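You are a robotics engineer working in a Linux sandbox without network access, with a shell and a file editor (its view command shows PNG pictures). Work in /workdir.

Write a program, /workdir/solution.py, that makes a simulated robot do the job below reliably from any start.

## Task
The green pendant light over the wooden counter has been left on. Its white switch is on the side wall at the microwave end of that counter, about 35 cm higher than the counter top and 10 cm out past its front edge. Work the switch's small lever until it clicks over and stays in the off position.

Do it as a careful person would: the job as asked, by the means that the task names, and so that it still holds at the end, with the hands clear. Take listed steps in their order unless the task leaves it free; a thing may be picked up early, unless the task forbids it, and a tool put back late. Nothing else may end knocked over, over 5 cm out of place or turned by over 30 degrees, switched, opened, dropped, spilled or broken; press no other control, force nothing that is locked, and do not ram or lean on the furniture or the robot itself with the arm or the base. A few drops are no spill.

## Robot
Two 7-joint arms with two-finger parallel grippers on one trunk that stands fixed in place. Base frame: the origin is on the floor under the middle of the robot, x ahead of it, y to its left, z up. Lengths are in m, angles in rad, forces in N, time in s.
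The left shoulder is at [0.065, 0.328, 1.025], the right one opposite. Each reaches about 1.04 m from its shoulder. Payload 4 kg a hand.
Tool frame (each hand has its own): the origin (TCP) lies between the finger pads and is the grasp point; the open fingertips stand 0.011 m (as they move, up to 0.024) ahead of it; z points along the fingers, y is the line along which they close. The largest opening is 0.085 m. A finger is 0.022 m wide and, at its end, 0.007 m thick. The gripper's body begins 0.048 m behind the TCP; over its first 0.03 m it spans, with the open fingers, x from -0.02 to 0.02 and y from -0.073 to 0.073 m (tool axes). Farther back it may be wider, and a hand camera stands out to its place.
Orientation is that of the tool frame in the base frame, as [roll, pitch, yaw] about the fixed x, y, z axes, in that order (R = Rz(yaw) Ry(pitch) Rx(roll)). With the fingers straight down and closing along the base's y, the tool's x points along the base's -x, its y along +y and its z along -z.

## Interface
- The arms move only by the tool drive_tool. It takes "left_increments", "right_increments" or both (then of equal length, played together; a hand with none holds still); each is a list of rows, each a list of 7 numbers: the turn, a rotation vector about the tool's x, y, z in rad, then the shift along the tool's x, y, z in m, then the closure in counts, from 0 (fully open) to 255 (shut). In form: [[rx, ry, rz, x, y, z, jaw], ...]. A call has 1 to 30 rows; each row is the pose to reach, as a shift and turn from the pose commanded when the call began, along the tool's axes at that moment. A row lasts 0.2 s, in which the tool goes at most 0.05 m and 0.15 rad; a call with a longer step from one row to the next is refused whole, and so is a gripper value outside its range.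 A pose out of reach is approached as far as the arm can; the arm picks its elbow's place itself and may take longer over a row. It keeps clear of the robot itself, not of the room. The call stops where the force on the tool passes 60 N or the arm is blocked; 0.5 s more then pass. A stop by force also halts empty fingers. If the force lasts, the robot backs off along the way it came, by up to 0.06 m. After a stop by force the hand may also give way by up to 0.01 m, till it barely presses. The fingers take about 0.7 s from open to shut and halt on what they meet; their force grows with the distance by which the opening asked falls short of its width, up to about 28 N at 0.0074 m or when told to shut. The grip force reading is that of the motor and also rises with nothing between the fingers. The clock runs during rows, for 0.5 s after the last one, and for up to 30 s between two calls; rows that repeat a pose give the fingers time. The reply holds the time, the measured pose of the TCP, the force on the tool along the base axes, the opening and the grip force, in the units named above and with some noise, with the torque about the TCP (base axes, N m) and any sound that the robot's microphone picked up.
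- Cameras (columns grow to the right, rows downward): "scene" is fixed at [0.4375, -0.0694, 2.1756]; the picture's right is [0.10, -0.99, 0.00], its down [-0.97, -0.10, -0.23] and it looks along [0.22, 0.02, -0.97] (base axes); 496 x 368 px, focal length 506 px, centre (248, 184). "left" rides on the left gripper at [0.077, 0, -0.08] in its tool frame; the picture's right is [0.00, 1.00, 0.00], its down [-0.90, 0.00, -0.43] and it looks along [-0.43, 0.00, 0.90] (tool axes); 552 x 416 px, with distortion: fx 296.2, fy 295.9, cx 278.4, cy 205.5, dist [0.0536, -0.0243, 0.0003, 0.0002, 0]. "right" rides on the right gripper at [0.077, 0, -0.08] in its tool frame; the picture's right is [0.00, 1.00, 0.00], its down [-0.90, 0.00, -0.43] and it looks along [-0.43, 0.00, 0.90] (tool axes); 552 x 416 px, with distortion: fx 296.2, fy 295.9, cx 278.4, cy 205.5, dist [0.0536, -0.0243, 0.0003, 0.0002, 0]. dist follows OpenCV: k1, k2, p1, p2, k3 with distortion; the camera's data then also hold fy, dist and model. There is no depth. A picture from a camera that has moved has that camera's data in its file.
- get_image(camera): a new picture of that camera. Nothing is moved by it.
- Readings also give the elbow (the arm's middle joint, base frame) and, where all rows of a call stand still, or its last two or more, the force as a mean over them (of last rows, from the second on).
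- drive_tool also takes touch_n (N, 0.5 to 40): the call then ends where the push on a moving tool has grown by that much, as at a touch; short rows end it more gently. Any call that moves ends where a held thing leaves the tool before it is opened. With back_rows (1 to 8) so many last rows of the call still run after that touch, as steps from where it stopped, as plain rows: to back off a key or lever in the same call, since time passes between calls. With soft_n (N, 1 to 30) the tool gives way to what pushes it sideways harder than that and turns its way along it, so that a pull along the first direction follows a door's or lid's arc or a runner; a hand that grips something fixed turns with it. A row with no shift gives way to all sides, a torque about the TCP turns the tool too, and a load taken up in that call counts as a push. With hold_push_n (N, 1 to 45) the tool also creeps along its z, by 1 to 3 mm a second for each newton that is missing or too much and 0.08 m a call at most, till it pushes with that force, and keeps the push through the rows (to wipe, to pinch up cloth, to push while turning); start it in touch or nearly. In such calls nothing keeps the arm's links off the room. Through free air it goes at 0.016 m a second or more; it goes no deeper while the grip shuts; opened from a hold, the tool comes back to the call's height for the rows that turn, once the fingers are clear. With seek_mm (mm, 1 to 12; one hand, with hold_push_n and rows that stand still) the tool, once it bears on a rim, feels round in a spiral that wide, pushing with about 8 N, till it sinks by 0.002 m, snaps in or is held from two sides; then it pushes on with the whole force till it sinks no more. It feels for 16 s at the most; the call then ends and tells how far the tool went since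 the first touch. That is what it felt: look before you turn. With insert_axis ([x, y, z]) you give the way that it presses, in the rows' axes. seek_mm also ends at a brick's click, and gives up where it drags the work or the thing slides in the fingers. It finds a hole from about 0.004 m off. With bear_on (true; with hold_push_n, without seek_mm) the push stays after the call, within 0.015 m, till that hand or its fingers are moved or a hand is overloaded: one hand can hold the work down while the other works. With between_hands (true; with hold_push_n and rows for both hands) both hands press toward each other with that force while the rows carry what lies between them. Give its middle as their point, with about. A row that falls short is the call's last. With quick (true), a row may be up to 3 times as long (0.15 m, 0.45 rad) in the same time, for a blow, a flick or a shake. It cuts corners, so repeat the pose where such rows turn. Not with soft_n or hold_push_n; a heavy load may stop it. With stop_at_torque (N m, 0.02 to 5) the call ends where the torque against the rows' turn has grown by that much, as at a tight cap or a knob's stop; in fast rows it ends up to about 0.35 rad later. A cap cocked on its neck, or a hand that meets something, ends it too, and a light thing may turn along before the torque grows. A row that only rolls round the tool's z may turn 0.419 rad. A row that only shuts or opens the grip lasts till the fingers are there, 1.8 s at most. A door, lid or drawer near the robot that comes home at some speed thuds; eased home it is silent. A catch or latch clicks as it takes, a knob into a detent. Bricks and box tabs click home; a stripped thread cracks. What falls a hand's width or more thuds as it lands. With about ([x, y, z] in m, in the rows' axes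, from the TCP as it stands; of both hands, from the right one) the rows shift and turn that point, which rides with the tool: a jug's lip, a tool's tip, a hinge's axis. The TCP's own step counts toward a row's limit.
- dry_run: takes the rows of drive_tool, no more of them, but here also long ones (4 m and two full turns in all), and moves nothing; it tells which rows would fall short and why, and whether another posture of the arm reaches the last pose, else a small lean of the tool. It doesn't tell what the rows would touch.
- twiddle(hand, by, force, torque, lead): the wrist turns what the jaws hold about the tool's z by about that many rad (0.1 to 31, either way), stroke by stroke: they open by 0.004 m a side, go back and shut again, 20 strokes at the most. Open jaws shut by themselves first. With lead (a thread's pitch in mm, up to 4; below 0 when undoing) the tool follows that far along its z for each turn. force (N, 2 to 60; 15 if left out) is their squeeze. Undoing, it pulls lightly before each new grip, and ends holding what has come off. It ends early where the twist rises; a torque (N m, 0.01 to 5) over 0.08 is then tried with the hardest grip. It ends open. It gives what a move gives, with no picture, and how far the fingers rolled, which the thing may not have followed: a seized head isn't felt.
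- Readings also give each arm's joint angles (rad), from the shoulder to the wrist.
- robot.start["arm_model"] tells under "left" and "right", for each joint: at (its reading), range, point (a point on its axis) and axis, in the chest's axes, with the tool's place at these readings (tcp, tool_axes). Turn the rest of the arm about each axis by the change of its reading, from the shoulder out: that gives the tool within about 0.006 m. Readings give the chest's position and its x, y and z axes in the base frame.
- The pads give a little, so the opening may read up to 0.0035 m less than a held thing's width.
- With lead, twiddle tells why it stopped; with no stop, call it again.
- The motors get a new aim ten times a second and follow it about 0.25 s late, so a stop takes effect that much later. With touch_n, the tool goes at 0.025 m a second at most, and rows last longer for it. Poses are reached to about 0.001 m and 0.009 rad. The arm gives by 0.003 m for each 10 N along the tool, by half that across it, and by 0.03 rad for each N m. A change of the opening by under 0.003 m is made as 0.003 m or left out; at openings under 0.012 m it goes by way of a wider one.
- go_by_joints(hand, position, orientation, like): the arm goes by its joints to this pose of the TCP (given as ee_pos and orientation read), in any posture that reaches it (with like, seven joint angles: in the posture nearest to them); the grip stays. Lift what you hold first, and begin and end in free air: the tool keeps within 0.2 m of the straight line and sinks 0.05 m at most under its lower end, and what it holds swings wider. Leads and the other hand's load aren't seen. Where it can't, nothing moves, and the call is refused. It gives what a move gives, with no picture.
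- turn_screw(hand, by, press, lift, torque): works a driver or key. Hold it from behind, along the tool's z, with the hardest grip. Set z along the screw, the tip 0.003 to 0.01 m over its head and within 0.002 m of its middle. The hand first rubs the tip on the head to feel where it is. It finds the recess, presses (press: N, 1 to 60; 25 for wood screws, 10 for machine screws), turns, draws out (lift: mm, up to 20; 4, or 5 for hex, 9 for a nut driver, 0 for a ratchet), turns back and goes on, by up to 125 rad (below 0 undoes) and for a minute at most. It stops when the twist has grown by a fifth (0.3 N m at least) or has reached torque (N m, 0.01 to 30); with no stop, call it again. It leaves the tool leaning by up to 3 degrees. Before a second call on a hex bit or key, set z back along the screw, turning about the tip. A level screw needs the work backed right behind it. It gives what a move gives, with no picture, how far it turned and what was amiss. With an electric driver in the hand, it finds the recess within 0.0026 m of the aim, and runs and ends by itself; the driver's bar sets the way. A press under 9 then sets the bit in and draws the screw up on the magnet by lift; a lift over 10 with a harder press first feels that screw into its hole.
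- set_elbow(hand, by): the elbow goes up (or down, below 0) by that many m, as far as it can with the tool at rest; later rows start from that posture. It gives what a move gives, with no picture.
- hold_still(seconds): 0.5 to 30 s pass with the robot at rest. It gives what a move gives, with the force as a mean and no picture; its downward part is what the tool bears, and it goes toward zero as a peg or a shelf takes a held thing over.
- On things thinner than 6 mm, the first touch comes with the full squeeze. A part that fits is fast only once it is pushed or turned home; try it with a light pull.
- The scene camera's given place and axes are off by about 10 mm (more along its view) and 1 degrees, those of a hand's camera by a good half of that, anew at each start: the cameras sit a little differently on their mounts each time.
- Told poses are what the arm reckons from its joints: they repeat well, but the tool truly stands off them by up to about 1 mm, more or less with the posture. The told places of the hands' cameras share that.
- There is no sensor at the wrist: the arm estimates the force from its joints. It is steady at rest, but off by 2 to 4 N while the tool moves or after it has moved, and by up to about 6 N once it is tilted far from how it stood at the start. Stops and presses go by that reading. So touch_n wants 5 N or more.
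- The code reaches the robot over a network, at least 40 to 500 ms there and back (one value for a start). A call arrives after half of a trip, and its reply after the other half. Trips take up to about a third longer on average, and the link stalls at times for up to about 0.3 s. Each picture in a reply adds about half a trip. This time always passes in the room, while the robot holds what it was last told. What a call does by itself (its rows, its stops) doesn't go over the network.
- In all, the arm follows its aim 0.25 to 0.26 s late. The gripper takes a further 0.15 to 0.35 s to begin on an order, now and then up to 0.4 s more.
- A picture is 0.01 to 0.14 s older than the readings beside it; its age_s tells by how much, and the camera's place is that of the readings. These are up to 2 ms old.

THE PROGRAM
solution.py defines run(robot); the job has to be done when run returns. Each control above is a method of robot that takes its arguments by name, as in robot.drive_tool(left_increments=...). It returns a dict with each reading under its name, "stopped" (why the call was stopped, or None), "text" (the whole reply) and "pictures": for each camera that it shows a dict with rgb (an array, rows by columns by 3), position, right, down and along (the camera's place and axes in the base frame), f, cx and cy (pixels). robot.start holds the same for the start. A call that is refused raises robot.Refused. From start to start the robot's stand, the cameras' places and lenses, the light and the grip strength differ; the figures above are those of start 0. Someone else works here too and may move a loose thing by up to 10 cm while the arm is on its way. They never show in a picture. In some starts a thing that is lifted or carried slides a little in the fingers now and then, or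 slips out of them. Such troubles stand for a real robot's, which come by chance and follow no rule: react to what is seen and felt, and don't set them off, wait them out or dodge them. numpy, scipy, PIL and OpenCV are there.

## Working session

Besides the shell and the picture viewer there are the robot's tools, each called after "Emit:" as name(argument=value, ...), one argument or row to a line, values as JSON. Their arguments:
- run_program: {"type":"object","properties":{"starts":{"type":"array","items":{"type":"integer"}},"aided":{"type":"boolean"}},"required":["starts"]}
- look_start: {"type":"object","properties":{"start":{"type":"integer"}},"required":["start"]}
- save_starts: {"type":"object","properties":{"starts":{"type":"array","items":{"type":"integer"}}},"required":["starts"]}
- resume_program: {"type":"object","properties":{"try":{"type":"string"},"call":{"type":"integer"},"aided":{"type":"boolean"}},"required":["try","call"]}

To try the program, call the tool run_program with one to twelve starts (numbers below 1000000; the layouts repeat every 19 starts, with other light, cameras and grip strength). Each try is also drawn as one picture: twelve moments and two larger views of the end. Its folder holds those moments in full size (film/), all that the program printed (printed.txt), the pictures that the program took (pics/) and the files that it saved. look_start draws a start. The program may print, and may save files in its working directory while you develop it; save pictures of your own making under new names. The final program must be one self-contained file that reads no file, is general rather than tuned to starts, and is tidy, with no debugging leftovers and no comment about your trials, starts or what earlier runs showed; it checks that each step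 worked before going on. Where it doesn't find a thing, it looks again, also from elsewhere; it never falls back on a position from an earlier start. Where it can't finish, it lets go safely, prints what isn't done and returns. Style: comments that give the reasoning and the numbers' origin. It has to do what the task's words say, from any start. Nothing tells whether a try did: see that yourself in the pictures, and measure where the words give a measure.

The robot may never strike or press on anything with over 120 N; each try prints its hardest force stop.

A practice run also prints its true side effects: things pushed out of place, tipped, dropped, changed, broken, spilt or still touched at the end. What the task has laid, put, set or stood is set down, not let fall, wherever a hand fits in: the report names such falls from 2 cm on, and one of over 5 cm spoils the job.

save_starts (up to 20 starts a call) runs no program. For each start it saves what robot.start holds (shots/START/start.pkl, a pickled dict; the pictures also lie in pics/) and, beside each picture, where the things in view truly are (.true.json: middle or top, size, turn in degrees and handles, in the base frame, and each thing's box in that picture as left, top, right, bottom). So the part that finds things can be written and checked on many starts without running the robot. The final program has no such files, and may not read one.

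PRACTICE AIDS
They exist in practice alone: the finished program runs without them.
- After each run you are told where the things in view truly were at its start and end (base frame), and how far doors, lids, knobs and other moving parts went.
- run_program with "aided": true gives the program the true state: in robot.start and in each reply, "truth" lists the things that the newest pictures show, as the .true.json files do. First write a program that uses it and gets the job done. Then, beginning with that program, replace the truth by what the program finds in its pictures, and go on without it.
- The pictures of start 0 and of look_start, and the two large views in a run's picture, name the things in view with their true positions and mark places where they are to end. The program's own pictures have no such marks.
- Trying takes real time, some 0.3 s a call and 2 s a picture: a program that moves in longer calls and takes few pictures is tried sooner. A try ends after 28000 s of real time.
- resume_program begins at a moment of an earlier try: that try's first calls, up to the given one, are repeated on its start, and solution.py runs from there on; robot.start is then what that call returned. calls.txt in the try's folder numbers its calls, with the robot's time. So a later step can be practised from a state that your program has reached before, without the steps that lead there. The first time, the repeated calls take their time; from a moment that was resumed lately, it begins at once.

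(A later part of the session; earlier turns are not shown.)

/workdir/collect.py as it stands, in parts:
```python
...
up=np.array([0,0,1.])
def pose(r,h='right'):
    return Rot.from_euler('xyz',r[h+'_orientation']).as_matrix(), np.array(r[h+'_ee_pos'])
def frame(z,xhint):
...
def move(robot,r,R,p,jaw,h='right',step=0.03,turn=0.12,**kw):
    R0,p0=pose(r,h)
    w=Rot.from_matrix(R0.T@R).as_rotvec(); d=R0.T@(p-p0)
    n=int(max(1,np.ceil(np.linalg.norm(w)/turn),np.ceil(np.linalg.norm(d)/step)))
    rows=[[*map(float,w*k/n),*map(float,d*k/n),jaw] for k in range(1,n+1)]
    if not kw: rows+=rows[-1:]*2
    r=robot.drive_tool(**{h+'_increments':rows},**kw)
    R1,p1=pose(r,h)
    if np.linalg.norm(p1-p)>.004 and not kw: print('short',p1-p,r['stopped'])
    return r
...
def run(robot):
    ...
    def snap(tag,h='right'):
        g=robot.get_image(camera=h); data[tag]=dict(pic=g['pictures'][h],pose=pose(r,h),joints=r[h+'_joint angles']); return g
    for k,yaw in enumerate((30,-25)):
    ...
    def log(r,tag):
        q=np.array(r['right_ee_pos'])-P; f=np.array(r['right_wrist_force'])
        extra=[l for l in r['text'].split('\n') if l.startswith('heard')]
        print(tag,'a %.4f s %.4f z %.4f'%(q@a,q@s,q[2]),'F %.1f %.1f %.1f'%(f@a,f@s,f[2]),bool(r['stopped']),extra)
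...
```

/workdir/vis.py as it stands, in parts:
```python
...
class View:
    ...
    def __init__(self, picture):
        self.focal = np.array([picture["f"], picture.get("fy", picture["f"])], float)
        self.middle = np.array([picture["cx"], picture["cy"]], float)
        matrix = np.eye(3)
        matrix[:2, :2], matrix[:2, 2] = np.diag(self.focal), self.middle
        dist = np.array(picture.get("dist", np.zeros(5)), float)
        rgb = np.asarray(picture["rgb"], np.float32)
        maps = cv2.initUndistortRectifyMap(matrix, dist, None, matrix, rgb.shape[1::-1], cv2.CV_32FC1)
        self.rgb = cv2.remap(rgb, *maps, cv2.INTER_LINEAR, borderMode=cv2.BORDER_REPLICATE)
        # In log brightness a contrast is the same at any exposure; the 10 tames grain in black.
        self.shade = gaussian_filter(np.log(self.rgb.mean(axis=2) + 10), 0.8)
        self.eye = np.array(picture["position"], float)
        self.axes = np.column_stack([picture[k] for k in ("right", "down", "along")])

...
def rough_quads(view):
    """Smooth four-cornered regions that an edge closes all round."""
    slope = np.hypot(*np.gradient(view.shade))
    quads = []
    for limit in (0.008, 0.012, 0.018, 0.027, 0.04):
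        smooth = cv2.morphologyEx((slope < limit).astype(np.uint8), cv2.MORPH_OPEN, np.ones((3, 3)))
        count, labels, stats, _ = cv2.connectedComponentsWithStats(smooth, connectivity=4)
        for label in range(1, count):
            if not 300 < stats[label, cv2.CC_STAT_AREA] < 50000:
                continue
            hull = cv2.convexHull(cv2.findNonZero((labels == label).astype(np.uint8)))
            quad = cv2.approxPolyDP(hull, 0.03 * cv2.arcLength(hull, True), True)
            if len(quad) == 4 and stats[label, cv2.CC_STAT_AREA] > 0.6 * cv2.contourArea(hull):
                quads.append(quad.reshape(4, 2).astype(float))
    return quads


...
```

```bash
cd /workdir; cat > solution.py <<'EOF'
"""Switch off the pendant light by its toggle switch on the wall at the end of the counter.

1. A hand camera looks round for a white switch plate that has the wooden counter where the
   task puts it.
2. Several views give the plate's place and, with it, the error of the camera's mounting.
3. The shut fingertips feel for the plate above the lever, stand off a little and stroke the
   lever down, which is off on an upright toggle, until it clicks.
4. A last picture has to show the lever leaning down; then the arm goes back to rest.
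"""
from dataclasses import dataclass, field

import cv2
import numpy as np
from scipy.ndimage import gaussian_filter, map_coordinates
from scipy.optimize import least_squares
from scipy.spatial.transform import Rotation

UP = np.array([0.0, 0.0, 1.0])
OPEN, SHUT = 0, 255

# From the robot's description.
TIP_AHEAD = 0.024      # shut fingertips ahead of the TCP
FINGER_HALF = 0.011    # half of a finger's width, along the tool's x
MAX_ROWS = 30
MOUNT_SPREAD = np.array([0.01] * 3 + [0.006] * 3)  # a hand camera's error, in rad and m
TOUCH_N = 8.0          # twice the drift of the force reading in a move
STIFFEST_N = 45.0      # a switch takes 40 N at most; the reading drifts by 4

# From the task: the switch's place beside the counter.
ABOVE_COUNTER = 0.35
PAST_COUNTER = 0.10

# A standard single toggle plate. The size is only a first guess, which the views refine.
PLATE_SIZE = np.array([0.070, 0.114])
PLATE_SIZE_SPREAD = 0.006
SCREW_UP = 0.030       # the two screws, above and below the lever
LEVER_RISE = 0.013     # a 20 mm lever, 8 mm thick and leaning by 25 degrees, rises this far
STAND_OFF = 0.007      # about half of the lever stands out beyond this


class Trouble(Exception):
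    """A step didn't work, so the job can't go on this way."""


def unit(vector):
    return vector / np.linalg.norm(vector)


def heading(yaw):
    return np.array([np.cos(yaw), np.sin(yaw), 0.0])


def facing(direction):
    """Axes with z along the direction and x downward.

    For the tool this puts the camera under the hand, where the fingers don't hide the lever,
    and keeps the wrist high above the counter.
    """
    z = unit(direction)
    y = unit(np.cross(UP, z))
    return np.column_stack([np.cross(y, z), y, z])


# ---------------------------------------------------------------------------------- seeing

class View:
    """A picture with the lens distortion taken out, and its camera's told pose."""

    def __init__(self, picture):
        self.focal = np.array([picture["f"], picture.get("fy", picture["f"])], float)
        self.middle = np.array([picture["cx"], picture["cy"]], float)
        self.eye = np.array(picture["position"], float)
        self.axes = np.column_stack([picture[key] for key in ("right", "down", "along")])
        lens = np.eye(3)
        lens[:2, :2], lens[:2, 2] = np.diag(self.focal), self.middle
        dist = np.array(picture.get("dist", np.zeros(5)), float)
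        rgb = np.asarray(picture["rgb"], np.float32)
        maps = cv2.initUndistortRectifyMap(lens, dist, None, lens, rgb.shape[1::-1], cv2.CV_32FC1)
        rgb = cv2.remap(rgb, *maps, cv2.INTER_LINEAR, borderMode=cv2.BORDER_REPLICATE)
        # In logarithms, exposure and colour cast drop out of every difference between two
        # places. The 10 grey levels keep the grain in black things from counting as contrast.
        self.shade = gaussian_filter(np.log(rgb.mean(axis=2) + 10), 0.8)
        self.warmth = gaussian_filter(np.log((rgb[..., 0] + 10) / (rgb[..., 2] + 10)), 1.5)

    def project(self, points, mount):
        """Pixels of base points, for a camera that is off by mount (turn, then shift)."""
        local = (points - self.eye) @ self.axes - mount[3:]
        local = local @ Rotation.from_rotvec(mount[:3]).as_matrix()
        return local[..., :2] / np.maximum(local[..., 2:], 1e-3) * self.focal + self.middle

    def rays(self, pixels):
        local = np.column_stack([(pixels - self.middle) / self.focal, np.ones(len(pixels))])
        return local / np.linalg.norm(local, axis=1, keepdims=True) @ self.axes.T


def sample(image, pixels):
    """The image's values at these pixels; NaN outside it."""
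    return map_coordinates(image, [pixels[..., 1], pixels[..., 0]], order=1, cval=np.nan)


@dataclass
class Plate:
    """An upright switch plate, with the camera's mounting error that goes with this estimate."""

    centre: np.ndarray
    yaw: float  # of the direction into the wall
    size: np.ndarray = field(default_factory=PLATE_SIZE.copy)
    mount: np.ndarray = field(default_factory=lambda: np.zeros(6))

    @property
    def inward(self):
        return heading(self.yaw)

    def at(self, across=0.0, up=0.0, out=0.0):
        """Base points, given from the plate's centre: to the right, up, and out of the wall."""
        along = np.multiply.outer
        right = np.cross(self.inward, UP)
        return self.centre + along(across, right) + along(up, UP) - along(out, self.inward)

    def corners(self):
        width, height = self.size / 2
        return self.at(np.array([-1, 1, 1, -1]) * width, np.array([1, 1, -1, -1]) * height)

    def patch(self, view, across, up, out=0.0, count=15):
        """Pixels of a grid over these ranges across and up; its rows run across."""
        grid = np.meshgrid(np.linspace(*across, count), np.linspace(*up, count))
        return view.project(self.at(*grid, out), self.mount)


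def rough_quads(view):
    """Smooth four-cornered regions that an edge closes all round."""
    slope = np.hypot(*np.gradient(view.shade))
    quads = []
    # White on light grey is faint and the grain varies, so try 0.8 to 4 % a pixel as an edge.
    for limit in np.geomspace(0.008, 0.04, 5):
        smooth = (slope < limit).astype(np.uint8)
        smooth = cv2.morphologyEx(smooth, cv2.MORPH_OPEN, np.ones((3, 3), np.uint8))
        count, labels, stats, _ = cv2.connectedComponentsWithStats(smooth, connectivity=4)
        for label in range(1, count):
            area = stats[label, cv2.CC_STAT_AREA]
            if not 300 < area < 50000:  # a plate from over 1 m down to 0.12 m away
                continue
            hull = cv2.convexHull(cv2.findNonZero((labels == label).astype(np.uint8)))
            quad = cv2.approxPolyDP(hull, 0.03 * cv2.arcLength(hull, True), True)
            # Lever and screws take their part out of the smooth face.
            if len(quad) == 4 and area > 0.6 * cv2.contourArea(hull):
                quads.append(quad.reshape(4, 2).astype(float))
    return quads


def sharpen_quad(view, quad):
    """Fit each side to the bright-to-dark step just outside it. None unless all are straight."""
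    offsets = np.arange(-3, 8, 0.25)
    lines = []
    for a, b in zip(quad, np.roll(quad, -1, axis=0)):
        outward = unit(b - a)[::-1] * [1, -1]
        outward *= np.sign(outward @ (a - quad.mean(axis=0)))
        base = a + np.outer(np.linspace(0.12, 0.88, 24), b - a)  # clear of the round corners
        pixels = base[:, None] + offsets[:, None] * outward
        step = sample(view.shade, pixels - outward) - sample(view.shade, pixels + outward)
        step = np.nan_to_num(step)
        edge = base + np.outer(offsets[step.argmax(axis=1)], outward)
        dx, dy, x, y = cv2.fitLine(edge.astype(np.float32), cv2.DIST_HUBER, 0, 0.01, 0.01).ravel()
        scatter = np.percentile(np.abs((edge - [x, y]) @ [dy, -dx]), 75)
        if np.median(step.max(axis=1)) < 0.04 or scatter > 1.0:  # under 4 %, or over a pixel
            return None
        lines.append([dy, -dx, dx * y - dy * x])
    corners = np.cross(np.roll(lines, 1, axis=0), lines)
    if np.abs(corners[:, 2]).min() < 0.3:  # sine of a corner's angle
        return None
    return corners[:, :2] / corners[:, 2:]


def upright(view, quad):
    """The corners in Plate's order, clockwise from the top left, however the camera is rolled."""
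    rays = view.rays(quad)
    down, left, _ = facing(rays.mean(axis=0)).T
    return quad[np.argsort(np.arctan2(-rays @ left, -rays @ down))[[1, 2, 3, 0]]]


def fit_plate(sightings, guess):
    """Fit the plate and the camera's mounting to (view, corners) pairs; also the miss in pixels."""

    def plate_of(x):
        return Plate(x[:3], x[3], x[4:6], x[6:])

    def misses(plate):
        return np.ravel([view.project(plate.corners(), plate.mount) - quad
                         for view, quad in sightings])

    def residuals(x):
        # Each term in units of its uncertainty; a corner is good to about half a pixel.
        return np.r_[misses(plate_of(x)) / 0.5, (x[4:6] - PLATE_SIZE) / PLATE_SIZE_SPREAD,
                     x[6:] / MOUNT_SPREAD]

    start = np.r_[guess.centre, guess.yaw, guess.size, guess.mount]
    plate = plate_of(least_squares(residuals, start, x_scale=0.01, max_nfev=60).x)
    return plate, np.sqrt(np.mean(misses(plate) ** 2))


def is_white_switch(view, plate):
    """A plain face, bright and as neutral as its wall, with something standing at its middle."""
    width, height = plate.size / 2
    face = plate.patch(view, (-0.8 * width, 0.8 * width), (-0.8 * height, 0.8 * height))
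    wall = np.r_[plate.patch(view, (-1.6 * width, -1.3 * width), (-height, height)),
                 plate.patch(view, (1.3 * width, 1.6 * width), (-height, height))]
    middle = plate.patch(view, (-LEVER_RISE, LEVER_RISE), (-LEVER_RISE, LEVER_RISE))
    shade, around = sample(view.shade, face), sample(view.shade, wall)
    if np.isnan(shade).any() or np.isnan(around).all():
        return False
    tint = np.median(sample(view.warmth, face)) - np.nanmedian(sample(view.warmth, wall))
    lever_shadow = np.median(shade) - np.percentile(sample(view.shade, middle), 2)
    # Ivory is about a fifth warmer than white; the limit lies half way.
    return bool(shade.std() < 0.15 and np.median(shade) > np.nanmedian(around) - 0.1
                and abs(tint) < 0.1 and lever_shadow > 0.06)


def find_plates(view):
    """The white switch plates in a picture, as (plate, corners), ranged by their size."""
    found = []
    for rough in rough_quads(view):
        quad = sharpen_quad(view, rough)
        if quad is None:
            continue
        quad = upright(view, quad)
        if any(np.abs(quad - known).max() < 3 for _, known in found):
            continue
        rays = view.rays(quad)
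        sight = unit(rays.mean(axis=0))
        distance = PLATE_SIZE[1] / np.linalg.norm(rays[:2].mean(axis=0) - rays[2:].mean(axis=0))
        # A wall turned either way foreshortens the plate alike, so start the fit from both.
        guesses = [Plate(view.eye + distance * sight, np.arctan2(sight[1], sight[0]) + turn)
                   for turn in (-0.4, 0.4)]
        plate, miss = min((fit_plate([(view, quad)], guess) for guess in guesses),
                          key=lambda fit: fit[1])
        if miss < 1.0 and is_white_switch(view, plate):
            found.append((plate, quad))
    return found


def beside_counter(view, plate):
    """Whether the wooden counter ends on this wall, below and to one side as the task says.

    The floor is wood as well, so the bare wall over the counter and in front of it must show too.
    """
    wall = np.nanmedian(sample(view.warmth, plate.patch(view, (-0.04, 0.04), (-0.15, -0.08))))

    def shows(wood, across, up, out=0.0):
        warmer = sample(view.warmth, plate.patch(view, across, up, out)) - wall
        # Wood is about half again as red against blue as a grey wall; the limit lies half way.
        return np.mean(warmer > 0.2 if wood else warmer < 0.2) > 0.6

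    # The task's measures are round ones, so each patch keeps 0.05 m from the edges that they give.
    level = -ABOVE_COUNTER
    for side in (1, -1):
        across = side * (PAST_COUNTER + np.array([0.05, 0.13]))
        if (shows(True, across, (level, level), out=0.07)
                and shows(False, across, (level + 0.05, level + 0.12))
                and shows(False, (-0.04, 0.04), (level - 0.06, level))):
            return True
    return False


def lever_lean(view, plate):
    """How far the lever's outline lies above the plate's centre, seen from the front, in m."""
    span = SCREW_UP - 0.007  # up to the screws' heads
    shade = sample(view.shade, plate.patch(view, (-0.009, 0.009), (-span, span), count=47))
    # Only rows that cross the lever's flanks have steep steps; the rest hold grain alone.
    steps = np.abs(shade[:, 4:] - shade[:, :-4]).max(axis=1)
    weights = np.clip(steps - 0.3 * steps.max(), 0, 0.3 * steps.max())
    return float(weights @ np.linspace(-span, span, len(weights)) / (weights.sum() + 1e-9))


# ---------------------------------------------------------------------------------- moving

class Arm:
    """One arm, with its newest readings."""

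    def __init__(self, robot, hand):
        self.robot, self.hand = robot, hand
        self.reply = robot.start
        self.jaw = OPEN
        self.inner = 1 if hand == "right" else -1  # sign of a yaw toward the robot's middle
        self.rest = self.axes, self.position
        # A hand's breadth or two above rest and a little ahead, the wrist has room to tip up.
        self.lookout = self.position + [0.075, 0.035 * self.inner, 0.15]
        camera = robot.start["pictures"][hand]
        self.camera_place = self.axes.T @ (np.array(camera["position"]) - self.position)
        self.camera_axes = facing_in_tool(self.axes.T @ np.array(camera["along"]))

    @property
    def position(self):
        return np.array(self.reply[self.hand + "_ee_pos"], float)

    @property
    def axes(self):
        return Rotation.from_euler("xyz", self.reply[self.hand + "_orientation"]).as_matrix()

    @property
    def force(self):
        return np.array(self.reply[self.hand + "_wrist_force"], float)

    def drive(self, shift=np.zeros(3), turn=np.zeros(3), step=0.03, settle=0, **options):
        """One call: a straight shift (base axes) and a turn (tool axes), in even rows."""
        goal = np.r_[turn, self.axes.T @ shift]
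        count = np.ceil(max(np.linalg.norm(shift) / step, np.linalg.norm(turn) / 0.12, 1))
        count = int(min(count, MAX_ROWS - settle))
        rows = [[*(goal * k / count).tolist(), self.jaw] for k in range(1, count + 1)]
        rows += rows[-1:] * settle
        self.reply = self.robot.drive_tool(**{self.hand + "_increments": rows}, **options)

    def move(self, axes, position, step=0.03):
        """Go through free air and come to rest. Tells whether the pose was reached."""
        for _ in range(2):  # the second pass takes up what the arm had given under load
            turn = Rotation.from_matrix(self.axes.T @ axes).as_rotvec()
            self.drive(position - self.position, turn, step, settle=2)
            if self.reply["stopped"]:
                raise Trouble("a move was stopped: " + self.reply["stopped"])
            askew = Rotation.from_matrix(self.axes.T @ axes).magnitude()
            # Poses are good to about 0.001 m and 0.009 rad; allow a few times that.
            if np.linalg.norm(position - self.position) < 0.0025 and askew < 0.03:
                return True
        return False

    def reach(self, axes, position, step=0.03):
        if not self.move(axes, position, step):
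            raise Trouble("the arm doesn't reach the pose it needs")

    def set_jaw(self, jaw):
        self.jaw = jaw
        self.drive(settle=4)  # the fingers take about 1 s, with their delay
        width = self.reply[self.hand + "_width"]
        if (width < 0.005) != (jaw == SHUT):
            raise Trouble("the fingers didn't follow")

    def look(self, eye, target, roll=0.0):
        """A picture from eye toward target. One from a little short of there is as good."""
        rolled = Rotation.from_euler("z", roll * self.inner).as_matrix()
        axes = facing(target - eye) @ rolled @ self.camera_axes.T
        self.move(axes, eye - axes @ self.camera_place)
        return View(self.robot.get_image(camera=self.hand)["pictures"][self.hand])

    def withdraw(self):
        """Back to rest by way of the lookout, as the hand came."""
        try:
            self.move(self.axes, self.lookout)
            self.jaw = OPEN
            self.move(*self.rest)
        except (Trouble, self.robot.Refused) as trouble:
            print(f"The {self.hand} hand stays short of its rest: {trouble}")


def facing_in_tool(along):
    """The camera's counterpart of the tool's axes: z along its view, y nearly the tool's y."""
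    x = unit(np.cross([0.0, 1.0, 0.0], along))
    return np.column_stack([x, np.cross(unit(along), x), unit(along)])


# ---------------------------------------------------------------------------------- the job

class Switch:
    """A plate with all the sightings of it so far."""

    def __init__(self, view, plate, quad):
        self.plate = plate
        self.sightings = [(view, quad)]

    def add(self, view):
        """Refine the plate by a new picture. Gives the plate as that picture alone shows it."""
        for seen, quad in find_plates(view):
            # Ranging by size is good to a tenth, which is 0.07 m at arm's length.
            if np.linalg.norm(seen.centre - self.plate.centre) < 0.07:
                plate, miss = fit_plate(self.sightings + [(view, quad)], self.plate)
                if miss < 1.2:  # pixels
                    self.plate = plate
                    self.sightings.append((view, quad))
                    return seen
        return None

    def study(self, arm, distance, aside=0.0, roll=0.0):
        """Look from the plate's own height; if it isn't seen, again from farther off."""
        for back in (0.0, 0.03, 0.06):
            centre = self.plate.centre
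            eye = centre - (distance + back) * heading(self.plate.yaw + aside * arm.inner)
            # Aiming a little high keeps the plate away from the fingers in the picture.
            view = arm.look(eye, centre + 0.025 * UP, roll)
            seen = self.add(view)
            if seen is not None:
                return view, seen
        raise Trouble("the switch can't be made out from close by")


def confirm(arm, view, switch):
    """Second look, from 0.1 m aside for a true range, and low enough to take in the counter."""
    aside = arm.inner * unit(np.cross(UP, switch.plate.centre - view.eye))
    for shift in (0.1 * aside + 0.03 * UP, 0.05 * aside + 0.08 * UP):
        second = arm.look(view.eye + shift, switch.plate.centre - 0.4 * ABOVE_COUNTER * UP)
        if switch.add(second) is not None and beside_counter(second, switch.plate):
            return True
    return False


def find_switch(arm):
    """Sweep the camera round, from two heights, till the switch by the counter is confirmed."""
    for rise in (0.0, 0.1):
        for yaw in np.radians([30, -20, 55]) * arm.inner:  # the picture is 85 degrees wide
            axes = facing(heading(yaw)) @ arm.camera_axes.T
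            eye = arm.lookout + rise * UP + axes @ arm.camera_place
            view = arm.look(eye, eye + heading(yaw))
            for plate, quad in find_plates(view):
                switch = Switch(view, plate, quad)
                # From the lookout the arm reaches about 0.7 m farther.
                if np.linalg.norm(plate.centre - eye) < 0.8 and confirm(arm, view, switch):
                    return switch
    raise Trouble("no white switch is seen beside the counter")


def feel_plate(arm, plate):
    """Creep up to the plate. Gives the TCP's distance from its estimated face at the touch."""
    slack = 0.012  # twice the camera's mounting error, which is worst along its view
    for _ in range(3):
        out = (plate.centre - arm.position) @ plate.inward
        arm.drive((out - TIP_AHEAD + slack) * plate.inward, step=0.002, touch_n=TOUCH_N)
        out = (plate.centre - arm.position) @ plate.inward
        if not arm.reply["stopped"]:
            break
        if out < TIP_AHEAD + slack:  # a stop farther out is the force reading's drift
            return out
    raise Trouble("the plate isn't felt where it was seen")


def stroke_down(arm, plate):
    """Lower the fingertips in short steps till the lever clicks. Tells whether it did."""
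    unloaded = arm.force[2]
    for _ in range(30):  # 0.06 m: the stroke, and what the arm gives under a stiff lever
        arm.drive(-0.002 * UP)
        if "click" in arm.reply["text"]:
            return True
        lower_edge = (arm.position - plate.centre) @ UP - FINGER_HALF
        # With the fingers' edge down at the pivot's height the lever is over its dead centre,
        # and whatever still resists is its end stop. Lower yet, they have missed it.
        limit = STIFFEST_N if lower_edge > 0.001 else 1.5 * TOUCH_N
        if arm.reply["stopped"] or arm.force[2] - unloaded > limit or lower_edge < -0.008:
            break
    return False


def flip_lever(arm, plate):
    """Feel for the plate, stroke the lever down and leave straight out of the wall."""
    axes = facing(plate.inward)
    over_screw = SCREW_UP + 0.003 + FINGER_HALF  # the fingertips land on the plate's flat face
    over_lever = LEVER_RISE + 0.005 + FINGER_HALF
    clear = TIP_AHEAD + 0.03  # twice as far out as the lever stands
    arm.set_jaw(SHUT)
    arm.reach(axes, plate.at(up=over_screw, out=clear), step=0.02)
    try:
        out = feel_plate(arm, plate) + STAND_OFF
        arm.reach(axes, plate.at(up=over_screw, out=out))
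        arm.reach(axes, plate.at(up=over_lever, out=out), step=0.005)
        return stroke_down(arm, plate)
    finally:
        arm.drive(-0.04 * plate.inward, step=0.01)


def switch_off(arm):
    switch = find_switch(arm)
    # Views from both sides give the wall's direction. The rolled one tells a shift of the camera
    # on the hand from one of the plate; it rolls the way in which the last joint has room.
    switch.study(arm, 0.28, aside=np.radians(10), roll=np.radians(50))
    switch.study(arm, 0.25, aside=np.radians(-10))
    front = 0.21  # the plate fills 40 % of the picture's height, the fingers stay 0.08 m off
    switch.study(arm, front)
    trouble = None
    for _ in range(3):
        try:
            clicked = flip_lever(arm, switch.plate)
        except Trouble as error:
            clicked, trouble = False, error
        arm.set_jaw(OPEN)
        lean = lever_lean(*switch.study(arm, front))
        # The outline's middle lies about 4 mm to the side that the lever leans to.
        if lean < -0.0015:
            print(f"The switch is off: its lever stays down ({1000 * lean:.1f} mm), "
                  f"{'after a' if clicked else 'though without a heard'} click.")
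            return
    raise Trouble(trouble or "the lever doesn't stay down")


def run(robot):
    # The hand that can see the switch from the front is the one that can work it.
    for hand in ("right", "left"):
        arm = Arm(robot, hand)
        try:
            switch_off(arm)
            return
        except (Trouble, robot.Refused) as trouble:
            print(f"With the {hand} hand: {trouble}.")
        finally:
            arm.withdraw()
    print("Not done: the pendant light's switch is not known to be off.")
EOF
cat > t4.py <<'EOF'
import pickle,glob,collections,warnings
from solution import *
np.set_printoptions(precision=1,suppress=True,linewidth=150)
a=heading(np.pi/4); rt=np.cross(a,UP)
for f in sorted(glob.glob('runs/00[45]*/data.pkl')):
    D=pickle.load(open(f,'rb')); P=D['P']; out=f[9:16]
    V={k:View(v['pic']) for k,v in D.items() if isinstance(v,dict)}
    fp=[(k,p.centre.round(2).tolist()) for k in V for p,q in find_plates(V[k]) if np.linalg.norm(p.centre-P)>.07]
    c=find_plates(V['search']); S=Switch(V['search'],*c[0])
    ok=S.add(V['context']) is not None
    e=S.plate.centre-P
    out+=' ctx %s %s %s %.0f'%(ok,beside_counter(V['context'],S.plate),np.array([e@rt,e[2],e@a])*1e3,np.degrees(S.plate.yaw))
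    leans=[]
    for k in ['mid0','mid1','front_on']:
        s=S.add(V[k])
    e=S.plate.centre-P
    if s is not None: leans.append(lever_lean(V[k],s))
    s=S.add(V['front_off'])
    if s is not None: leans.append(lever_lean(V['front_off'],s))
    print(out,'|',len(S.sightings),np.array([e@rt,e[2],e@a])*1e3,'yaw %.1f'%np.degrees(S.plate.yaw),S.plate.size*1e3,'lean',np.array(leans)*1e3,fp)
EOF
python3 t4.py
```

```text
start1/ ctx True True [ -0.9   2.1 -12.7] 42 | 4 [-0.9  1.6 -3.8] yaw 43.6 [ 71.8 117.4] lean [] []
start2/ ctx True True [ 0.2  0.2 -5.7] 40 | 4 [ -2.    4.4 -10. ] yaw 44.1 [ 71.2 116. ] lean [] []
start3/ ctx True True [-6.   9.3 -5.7] 49 | 6 [-0.3  1.2 -5.7] yaw 45.1 [ 72.2 117.4] lean [ 5.3 -4.8] []
start10 ctx True True [ 1.4  3.8 -6. ] 40 | 6 [ 0.4  0.3 -1.7] yaw 44.8 [ 72.6 118. ] lean [ 4.9 -5.4] []
start12 ctx True True [-14.2  -4.3   0.1] 47 | 6 [-1.6 -0.6 -2.1] yaw 45.1 [ 73.1 118.7] lean [ 5.1 -5. ] []
start15 ctx True True [-12.2   5.7  -7.6] 44 | 6 [-2.4 -0.3 -3.1] yaw 45.2 [ 72.2 117.5] lean [ 5.5 -5.2] []
start4/ ctx True True [-1.3  0.9  2. ] 43 | 6 [-0.5 -0.9 -2.9] yaw 44.6 [ 72.6 118. ] lean [ 5.4 -4.8] []
start5/ ctx True True [-10.5   3.7  -4.4] 47 | 6 [-0.9  0.6 -3.1] yaw 44.7 [ 72.6 117.9] lean [ 5.  -5.5] []
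start6/ ctx True True [  0.8   5.8 -10.9] 44 | 4 [-1.9  0.1 -1.2] yaw 43.6 [ 72.3 117.9] lean [] []
start7/ ctx True True [-3.5 -3.7 -2.7] 44 | 6 [-0.9 -0.6 -1.2] yaw 44.9 [ 72.7 118.2] lean [ 5.8 -5.5] []
start8/ ctx True True [-4.7 -3.3 -6.6] 41 | 6 [-2.  -0.5 -2.4] yaw 45.0 [ 72.4 117.9] lean [ 5.  -5.9] []
```

```bash
cd /workdir; wc -l solution.py; python3 -c "import solution; print('ok')"; ls runs
```

```text
500 solution.py
ok
002_start0
003_start0
004_start1
004_start2
004_start3
005_start10
005_start12
005_start15
005_start4
005_start5
005_start6
005_start7
005_start8
```

Emit:
run_program(
  starts=[20,21,22],
)

```text
start 20: the program ran to its end; ended at 46 s after 28 calls; force stops 0; side effects: none; picture: runs/006_start20/film.png
truly, at the start (base frame, m): pendant light switch middle [0.707, 0.0, 1.255], turned to 25.0 degrees (shut -25.0, open 25.0); closet light switch middle [0.689, 0.291, 1.185], turned to -25.0 degrees (shut -25.0, open 25.0); detergent drawer middle [0.485, -0.488, 0.773], slid to 0.0 (shut 0.0, open 0.15); microwave time dial middle [0.673, -0.608, 1.136], turned to 0.0 degrees (shut 0.0, open 300.0); microwave power dial middle [0.673, -0.608, 1.026], turned to 120.0 degrees (shut 0.0, open 120.0); washer program dial middle [0.297, -0.579, 0.785], turned to 0.0 degrees (shut 0.0, open 315.0); microwave start button middle [0.662, -0.631, 0.964], slid to -0.0 (shut 0.0, open 0.002); microwave stop button middle [0.696, -0.597, 0.964], slid to -0.0 (shut 0.0, open 0.002)
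truly, at the end (base frame, m): pendant light switch middle [0.707, 0.0, 1.245], turned to -24.9 degrees (shut -25.0, open 25.0); closet light switch middle [0.689, 0.291, 1.185], turned to -25.0 degrees (shut -25.0, open 25.0); detergent drawer middle [0.485, -0.488, 0.773], slid to 0.0 (shut 0.0, open 0.15); microwave time dial middle [0.673, -0.608, 1.136], turned to 0.0 degrees (shut 0.0, open 300.0); microwave power dial middle [0.673, -0.608, 1.026], turned to 120.0 degrees (shut 0.0, open 120.0); washer program dial middle [0.297, -0.579, 0.785], turned to 0.0 degrees (shut 0.0, open 315.0); microwave start button middle [0.662, -0.631, 0.964], slid to -0.0 (shut 0.0, open 0.002); microwave stop button middle [0.696, -0.597, 0.964], slid to -0.0 (shut 0.0, open 0.002)
truly, parts that move: pendant light switch turns from -25 (shut) to 25 (open) degrees: 25 at the start, -24.9 to 25 on the way, -24.9 at the end; closet light switch turns from -25 (shut) to 25 (open) degrees: -25 at the start, -25 to -25 on the way, -25 at the end; detergent drawer slides from 0 (shut) to 150 (open) mm: 0 at the start, 0 to 0 on the way, 0 at the end; microwave time dial turns from 0 (shut) to 300 (open) degrees: 0 at the start, 0 to 0 on the way, 0 at the end; microwave power dial turns from 0 (shut) to 120 (open) degrees: 120 at the start, 120 to 120 on the way, 120 at the end; washer program dial turns from 0 (shut) to 315 (open) degrees: 0 at the start, 0 to 0 on the way, 0 at the end; microwave start button slides from 0 (shut) to 2 (open) mm: -0 at the start, -0 to -0 on the way, -0 at the end; microwave stop button slides from 0 (shut) to 2 (open) mm: -0 at the start, -0 to -0 on the way, -0 at the end
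The switch is off: its lever stays down (-4.9 mm), after a click.

start 21: the program ran to its end; ended at 43 s after 28 calls; force stops 0; side effects: none; picture: runs/006_start21/film.png
truly, at the start (base frame, m): pendant light switch middle [0.742, 0.035, 1.255], turned to 25.0 degrees (shut -25.0, open 25.0); closet light switch middle [0.724, 0.326, 1.185], turned to -25.0 degrees (shut -25.0, open 25.0); detergent drawer middle [0.521, -0.452, 0.773], slid to 0.0 (shut 0.0, open 0.15); washer program dial middle [0.332, -0.543, 0.785], turned to 0.0 degrees (shut 0.0, open 315.0); microwave time dial middle [0.708, -0.572, 1.136], turned to 0.0 degrees (shut 0.0, open 300.0); microwave power dial middle [0.709, -0.573, 1.026], turned to 120.0 degrees (shut 0.0, open 120.0); microwave start button middle [0.697, -0.595, 0.964], slid to -0.0 (shut 0.0, open 0.002)
truly, at the end (base frame, m): pendant light switch middle [0.742, 0.035, 1.245], turned to -24.9 degrees (shut -25.0, open 25.0); closet light switch middle [0.724, 0.326, 1.185], turned to -25.0 degrees (shut -25.0, open 25.0); detergent drawer middle [0.521, -0.452, 0.773], slid to 0.0 (shut 0.0, open 0.15); washer program dial middle [0.332, -0.543, 0.785], turned to 0.0 degrees (shut 0.0, open 315.0); microwave time dial middle [0.708, -0.572, 1.136], turned to 0.0 degrees (shut 0.0, open 300.0); microwave power dial middle [0.709, -0.573, 1.026], turned to 120.0 degrees (shut 0.0, open 120.0); microwave start button middle [0.697, -0.595, 0.964], slid to -0.0 (shut 0.0, open 0.002)
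truly, parts that move: pendant light switch turns from -25 (shut) to 25 (open) degrees: 25 at the start, -24.9 to 25 on the way, -24.9 at the end; closet light switch turns from -25 (shut) to 25 (open) degrees: -25 at the start, -25 to -25 on the way, -25 at the end; detergent drawer slides from 0 (shut) to 150 (open) mm: 0 at the start, 0 to 0 on the way, 0 at the end; washer program dial turns from 0 (shut) to 315 (open) degrees: 0 at the start, 0 to 0 on the way, 0 at the end; microwave time dial turns from 0 (shut) to 300 (open) degrees: 0 at the start, 0 to 0 on the way, 0 at the end; microwave power dial turns from 0 (shut) to 120 (open) degrees: 120 at the start, 120 to 120 on the way, 120 at the end; microwave start button slides from 0 (shut) to 2 (open) mm: -0 at the start, -0 to -0 on the way, -0 at the end; microwave door turns from 0 (shut) to 92 (open) degrees: 0 at the start, 0 to 0 on the way, 0 at the end
The switch is off: its lever stays down (-5.0 mm), after a click.

start 22: the program ran to its end; ended at 43 s after 29 calls; force stops 0; side effects: none; picture: runs/006_start22/film.png
truly, at the start (base frame, m): pendant light switch middle [0.778, 0.0, 1.255], turned to 25.0 degrees (shut -25.0, open 25.0); closet light switch middle [0.76, 0.291, 1.185], turned to -25.0 degrees (shut -25.0, open 25.0); washer program dial middle [0.368, -0.579, 0.785], turned to 0.0 degrees (shut 0.0, open 315.0); detergent drawer middle [0.556, -0.488, 0.773], slid to 0.0 (shut 0.0, open 0.15)
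truly, at the end (base frame, m): pendant light switch middle [0.778, 0.0, 1.245], turned to -24.8 degrees (shut -25.0, open 25.0); closet light switch middle [0.76, 0.291, 1.185], turned to -25.0 degrees (shut -25.0, open 25.0); washer program dial middle [0.368, -0.579, 0.785], turned to 0.0 degrees (shut 0.0, open 315.0); detergent drawer middle [0.556, -0.488, 0.773], slid to 0.0 (shut 0.0, open 0.15)
truly, parts that move: pendant light switch turns from -25 (shut) to 25 (open) degrees: 25 at the start, -24.8 to 25 on the way, -24.8 at the end; closet light switch turns from -25 (shut) to 25 (open) degrees: -25 at the start, -25 to -25 on the way, -25 at the end; washer program dial turns from 0 (shut) to 315 (open) degrees: 0 at the start, 0 to 0 on the way, 0 at the end; detergent drawer slides from 0 (shut) to 150 (open) mm: 0 at the start, 0 to 0 on the way, 0 at the end; microwave door turns from 0 (shut) to 92 (open) degrees: 0 at the start, 0 to 0 on the way, 0 at the end
The switch is off: its lever stays down (-5.3 mm), after a click.
```

View /workdir/runs/006_start22/film.png

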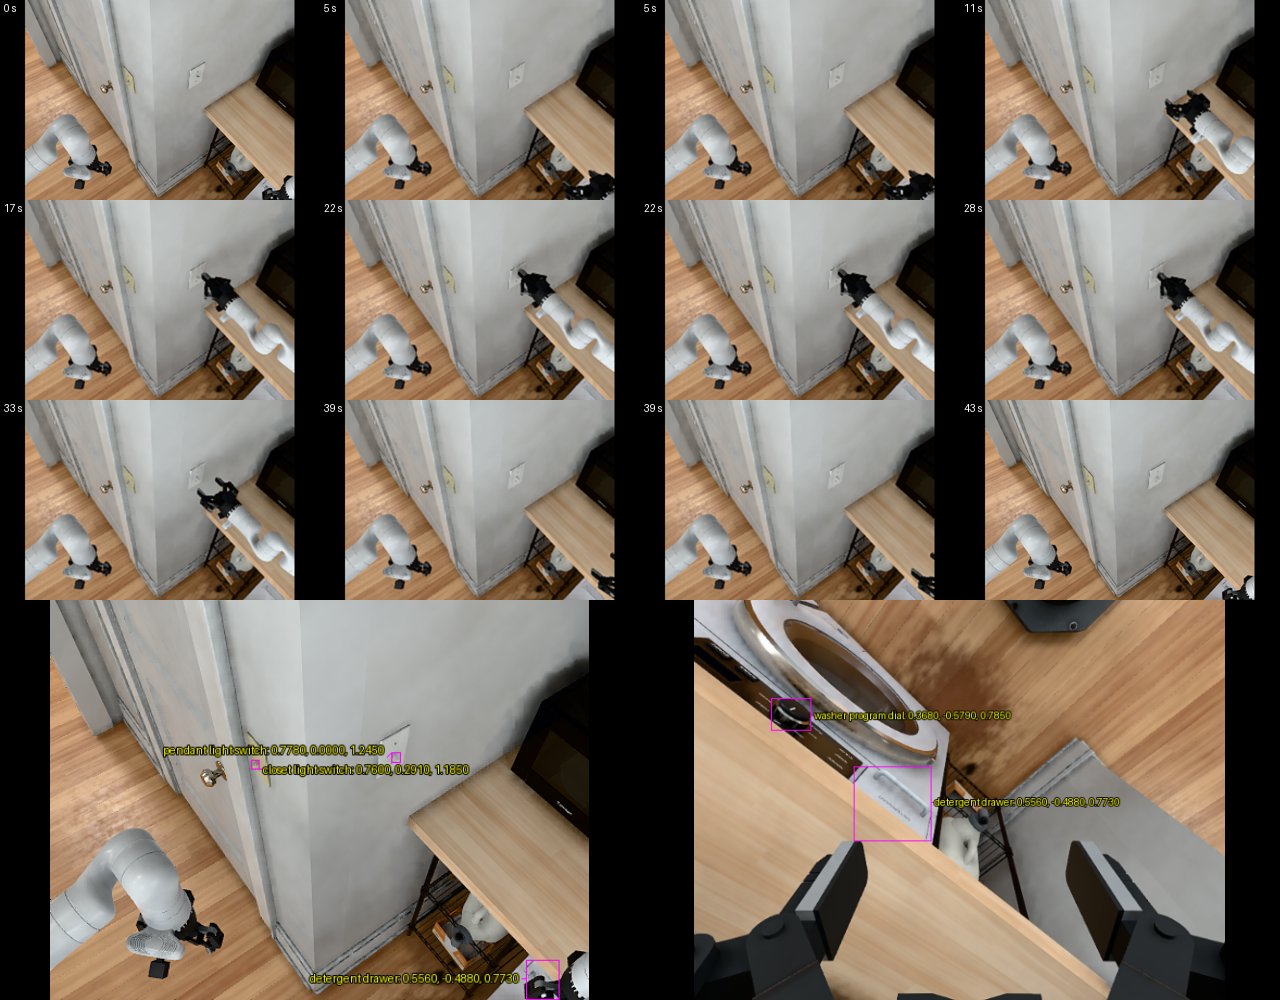

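```bash
cd /workdir; cat runs/006_start22/calls.txt | tr '\n' ';'; python3 - <<'EOF'
import glob
from PIL import Image
W=Image.new('RGB',(276*6,208*3))
for j,d in enumerate(sorted(glob.glob('runs/006*'))):
    for i,f in enumerate([f for f in sorted(glob.glob(d+'/pics/*right.png')) if '/000_' not in f][:6]):
        W.paste(Image.open(f).rotate(180).resize((276,208)),(276*i,208*j))
W.save('m.png')
EOF
```

```text
1 3.2 s drive_tool;2 3.2 s get_image;3 5.1 s drive_tool;4 5.2 s get_image;5 8.7 s drive_tool;6 8.7 s get_image;7 11.4 s drive_tool;8 11.5 s get_image;9 13.0 s drive_tool;10 13.0 s get_image;11 15.5 s drive_tool;12 17.2 s drive_tool;13 21.2 s drive_tool;14 22.4 s drive_tool;15 23.9 s drive_tool;16 24.7 s drive_tool;17 25.4 s drive_tool;18 26.2 s drive_tool;19 26.9 s drive_tool;20 27.7 s drive_tool;21 28.4 s drive_tool;22 29.3 s drive_tool;23 30.6 s drive_tool;24 33.2 s drive_tool;25 35.1 s drive_tool;26 35.1 s get_image;27 38.6 s drive_tool;28 39.7 s drive_tool;29 43.1 s drive_tool;
```

View /workdir/m.png

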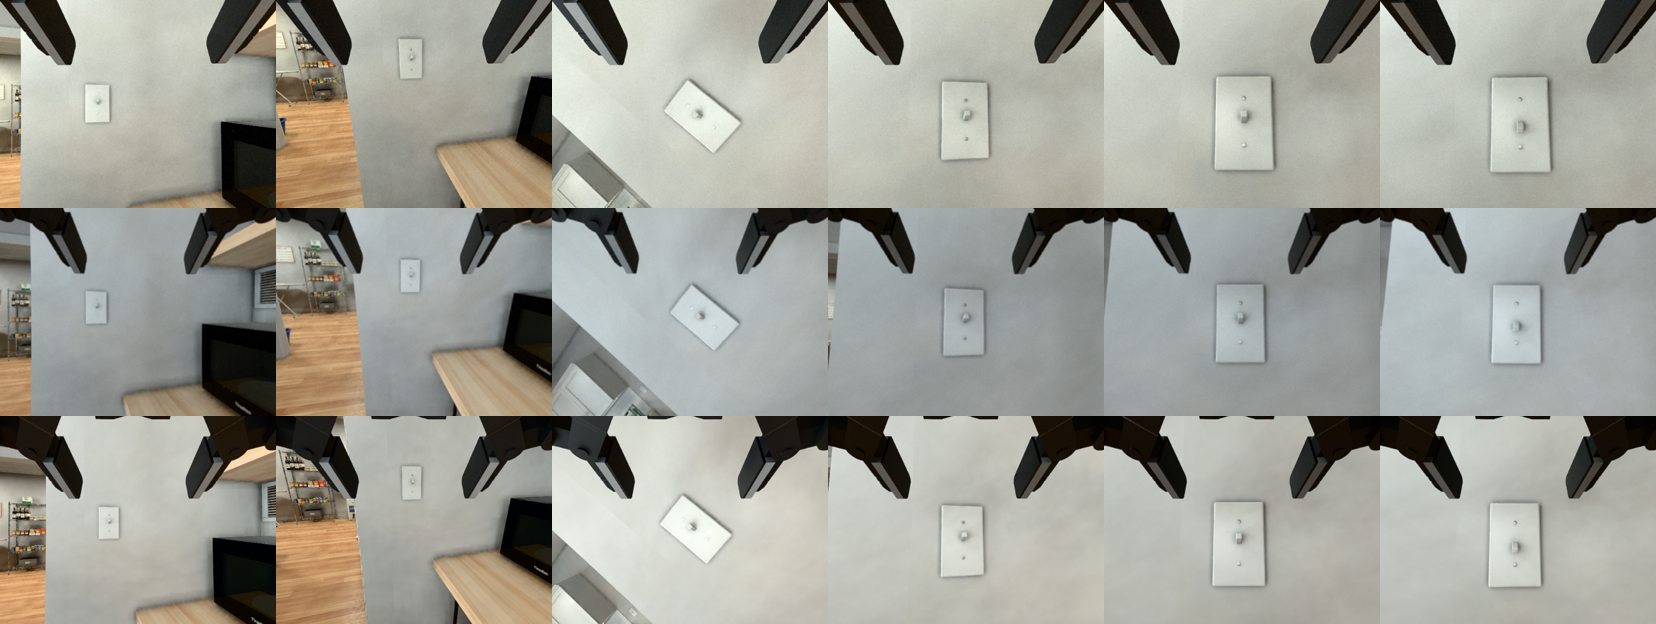

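Emit:
save_starts(
  starts=[1001,2002,3003,4004,5005,6006,7007,8008,9009,10010,111111,222222,333333,444444,555555,666666,777777,888888,987654,54321],
)

```text
shots/1001: start.pkl, pics/000_scene.true.json, pics/000_right.true.json, pics/000_left.true.json
shots/2002: start.pkl, pics/000_scene.true.json, pics/000_right.true.json, pics/000_left.true.json
shots/3003: start.pkl, pics/000_scene.true.json, pics/000_right.true.json, pics/000_left.true.json
shots/4004: start.pkl, pics/000_scene.true.json, pics/000_right.true.json, pics/000_left.true.json
shots/5005: start.pkl, pics/000_scene.true.json, pics/000_right.true.json, pics/000_left.true.json
shots/6006: start.pkl, pics/000_scene.true.json, pics/000_right.true.json, pics/000_left.true.json
shots/7007: start.pkl, pics/000_scene.true.json, pics/000_right.true.json, pics/000_left.true.json
shots/8008: start.pkl, pics/000_scene.true.json, pics/000_right.true.json, pics/000_left.true.json
shots/9009: start.pkl, pics/000_scene.true.json, pics/000_right.true.json, pics/000_left.true.json
shots/10010: start.pkl, pics/000_scene.true.json, pics/000_right.true.json, pics/000_left.true.json
shots/111111: start.pkl, pics/000_scene.true.json, pics/000_right.true.json, pics/000_left.true.json
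shots/222222: start.pkl, pics/000_scene.true.json, pics/000_right.true.json, pics/000_left.true.json
shots/333333: start.pkl, pics/000_scene.true.json, pics/000_right.true.json, pics/000_left.true.json
shots/444444: start.pkl, pics/000_scene.true.json, pics/000_right.true.json, pics/000_left.true.json
shots/555555: start.pkl, pics/000_scene.true.json, pics/000_right.true.json, pics/000_left.true.json
shots/666666: start.pkl, pics/000_scene.true.json, pics/000_right.true.json, pics/000_left.true.json
shots/777777: start.pkl, pics/000_scene.true.json, pics/000_right.true.json, pics/000_left.true.json
shots/888888: start.pkl, pics/000_scene.true.json, pics/000_right.true.json, pics/000_left.true.json
shots/987654: start.pkl, pics/000_scene.true.json, pics/000_right.true.json, pics/000_left.true.json
shots/54321: start.pkl, pics/000_scene.true.json, pics/000_right.true.json, pics/000_left.true.json
```

```bash
cd /workdir; python3 - <<'EOF'
import pickle,glob,json,numpy as np
from scipy.spatial.transform import Rotation as Rot
np.set_printoptions(precision=3,suppress=True,linewidth=170)
for d in sorted(glob.glob('shots/*'),key=lambda s:int(s[6:])):
    n=int(d[6:])
    if n<17: continue
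    s=pickle.load(open(d+'/start.pkl','rb')); p=s['pictures']['right']
    R=Rot.from_euler('xyz',s['right_orientation']).as_matrix()
    dr=[t['centre'] for f in glob.glob(d+'/pics/*.true.json') for t in json.load(open(f))['things'] if 'drawer' in t['name']][:1]
    print(n,p['rgb'].shape[:2],p['f'],p.get('model'),p.get('dist'),R.T@(p['position']-s['right_ee_pos']),R.T@p['along'],(R.T@p['right']).round(1),dr)
EOF
```

```text
17 (416, 552) 296.2 radial [ 0.054 -0.024  0.     0.     0.   ] [ 0.078  0.001 -0.079] [-0.431 -0.002  0.902] [-0.  1.  0.] [[0.521, -0.452, 0.773]]
18 (416, 552) 296.2 radial [ 0.054 -0.024  0.     0.     0.   ] [ 0.08   0.001 -0.077] [-0.432 -0.001  0.902] [0. 1. 0.] [[0.521, -0.452, 0.773]]
1001 (416, 552) 296.2 radial [ 0.054 -0.024  0.     0.     0.   ] [ 0.078 -0.    -0.079] [-0.432 -0.001  0.902] [-0.  1.  0.] [[0.521, -0.452, 0.773]]
2002 (416, 552) 296.2 radial [ 0.054 -0.024  0.     0.     0.   ] [ 0.078  0.001 -0.079] [-0.429 -0.     0.903] [0. 1. 0.] [[0.485, -0.488, 0.773]]
3003 (416, 552) 296.2 radial [ 0.054 -0.024  0.     0.     0.   ] [ 0.077 -0.    -0.079] [-0.432 -0.001  0.902] [-0.  1.  0.] [[0.485, -0.488, 0.773]]
4004 (416, 552) 296.2 radial [ 0.054 -0.024  0.     0.     0.   ] [ 0.076  0.    -0.079] [-0.43  -0.     0.903] [-0.  1. -0.] [[0.521, -0.452, 0.773]]
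5005 (416, 552) 296.2 radial [ 0.054 -0.024  0.     0.     0.   ] [ 0.077  0.001 -0.079] [-0.432  0.001  0.902] [ 0.  1. -0.] [[0.521, -0.452, 0.773]]
6006 (416, 552) 296.2 radial [ 0.054 -0.024  0.     0.     0.   ] [ 0.077  0.001 -0.079] [-0.432 -0.001  0.902] [-0.  1.  0.] [[0.521, -0.452, 0.773]]
7007 (416, 552) 296.2 radial [ 0.054 -0.024  0.     0.     0.   ] [ 0.077 -0.001 -0.079] [-0.43   0.     0.903] [0. 1. 0.] [[0.521, -0.452, 0.773]]
8008 (416, 552) 296.2 radial [ 0.054 -0.024  0.     0.     0.   ] [ 0.078 -0.001 -0.079] [-0.429 -0.001  0.903] [-0.  1.  0.] [[0.556, -0.488, 0.773]]
9009 (416, 552) 296.2 radial [ 0.054 -0.024  0.     0.     0.   ] [ 0.076 -0.001 -0.079] [-0.431  0.001  0.902] [ 0.  1. -0.] [[0.556, -0.488, 0.773]]
10010 (416, 552) 296.2 radial [ 0.054 -0.024  0.     0.     0.   ] [ 0.078 -0.    -0.079] [-0.431 -0.001  0.902] [0. 1. 0.] [[0.521, -0.452, 0.773]]
54321 (416, 552) 296.2 radial [ 0.054 -0.024  0.     0.     0.   ] [ 0.077  0.001 -0.079] [-0.431 -0.001  0.902] [0. 1. 0.] [[0.556, -0.488, 0.773]]
111111 (416, 552) 296.2 radial [ 0.054 -0.024  0.     0.     0.   ] [ 0.078 -0.001 -0.079] [-0.429  0.     0.903] [ 0.  1. -0.] [[0.521, -0.452, 0.773]]
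222222 (416, 552) 296.2 radial [ 0.054 -0.024  0.     0.     0.   ] [ 0.077 -0.001 -0.079] [-0.431 -0.001  0.902] [0. 1. 0.] [[0.521, -0.452, 0.773]]
333333 (416, 552) 296.2 radial [ 0.054 -0.024  0.     0.     0.   ] [ 0.077  0.001 -0.079] [-0.432 -0.     0.902] [-0.  1. -0.] [[0.521, -0.452, 0.773]]
444444 (416, 552) 296.2 radial [ 0.054 -0.024  0.     0.     0.   ] [ 0.076  0.    -0.079] [-0.429  0.002  0.903] [ 0.  1. -0.] [[0.521, -0.452, 0.773]]
555555 (416, 552) 296.2 radial [ 0.054 -0.024  0.     0.     0.   ] [ 0.076  0.    -0.079] [-0.43  -0.     0.903] [0. 1. 0.] [[0.521, -0.452, 0.773]]
666666 (416, 552) 296.2 radial [ 0.054 -0.024  0.     0.     0.   ] [ 0.076 -0.001 -0.077] [-0.431  0.     0.903] [0. 1. 0.] [[0.521, -0.452, 0.773]]
777777 (416, 552) 296.2 radial [ 0.054 -0.024  0.     0.     0.   ] [ 0.076 -0.    -0.079] [-0.429  0.     0.903] [-0.  1. -0.] [[0.485, -0.488, 0.773]]
888888 (416, 552) 296.2 radial [ 0.054 -0.024  0.     0.     0.   ] [ 0.078 -0.    -0.079] [-0.43  -0.002  0.903] [-0.  1.  0.] [[0.521, -0.452, 0.773]]
987654 (416, 552) 296.2 radial [ 0.054 -0.024  0.     0.     0.   ] [ 0.077  0.001 -0.079] [-0.43   0.001  0.903] [ 0.  1. -0.] [[0.521, -0.452, 0.773]]
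```

```bash
cd /workdir; python3 - <<'EOF'
import pickle,glob,json,numpy as np
from scipy.spatial.transform import Rotation as Rot
np.set_printoptions(precision=3,suppress=True,linewidth=170)
for d in sorted(glob.glob('runs/006*')):
    for c in ('right',):
        j=json.load(open(d+f'/pics/000_{c}.json')); print(d,j)
    print(json.load(open(sorted(glob.glob(d+'/pics/*right.json'))[2])))
EOF
```

```text
runs/006_start20 {'position': [0.297, -0.3342, 1.2082], 'right': [0.0005, 1.0, 0.0], 'down': [0.9028, -0.0004, 0.4301], 'along': [0.4301, -0.0002, -0.9028], 'f': 296.2, 'cx': 278.4, 'cy': 205.5, 'fy': 295.9, 'dist': [0.0536, -0.0243, 0.0003, 0.0002, 0], 'model': 'radial', 'age_s': 0.051}
{'position': [0.2872, -0.2815, 1.2729], 'right': [-0.5386, 0.8426, 0.0016], 'down': [0.2744, 0.1736, 0.9458], 'along': [0.7966, 0.51, -0.3246], 'f': 296.2, 'cx': 278.4, 'cy': 205.5, 'fy': 295.9, 'dist': [0.0536, -0.0243, 0.0003, 0.0002, 0], 'model': 'radial', 'age_s': 0.04}
runs/006_start21 {'position': [0.2982, -0.3347, 1.2024], 'right': [-0.001, 1.0, 0.0008], 'down': [0.9022, 0.0005, 0.4312], 'along': [0.4312, 0.0012, -0.9022], 'f': 296.2, 'cx': 278.4, 'cy': 205.5, 'fy': 295.9, 'dist': [0.0536, -0.0243, 0.0003, 0.0002, 0], 'model': 'radial', 'age_s': 0.022}
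{'position': [0.29, -0.2782, 1.274], 'right': [-0.5654, 0.8249, -0.0052], 'down': [0.2168, 0.1546, 0.9639], 'along': [0.7959, 0.5438, -0.2662], 'f': 296.2, 'cx': 278.4, 'cy': 205.5, 'fy': 295.9, 'dist': [0.0536, -0.0243, 0.0003, 0.0002, 0], 'model': 'radial', 'age_s': 0.025}
runs/006_start22 {'position': [0.2955, -0.3357, 1.2084], 'right': [0.0001, 1.0, 0.001], 'down': [0.9031, -0.0005, 0.4293], 'along': [0.4293, 0.0009, -0.9031], 'f': 296.2, 'cx': 278.4, 'cy': 205.5, 'fy': 295.9, 'dist': [0.0536, -0.0243, 0.0003, 0.0002, 0], 'model': 'radial', 'age_s': 0.021}
{'position': [0.2906, -0.2778, 1.2729], 'right': [-0.5024, 0.8647, -0.0032], 'down': [0.2613, 0.1555, 0.9526], 'along': [0.8242, 0.4778, -0.3041], 'f': 296.2, 'cx': 278.4, 'cy': 205.5, 'fy': 295.9, 'dist': [0.0536, -0.0243, 0.0003, 0.0002, 0], 'model': 'radial', 'age_s': 0.029}
```

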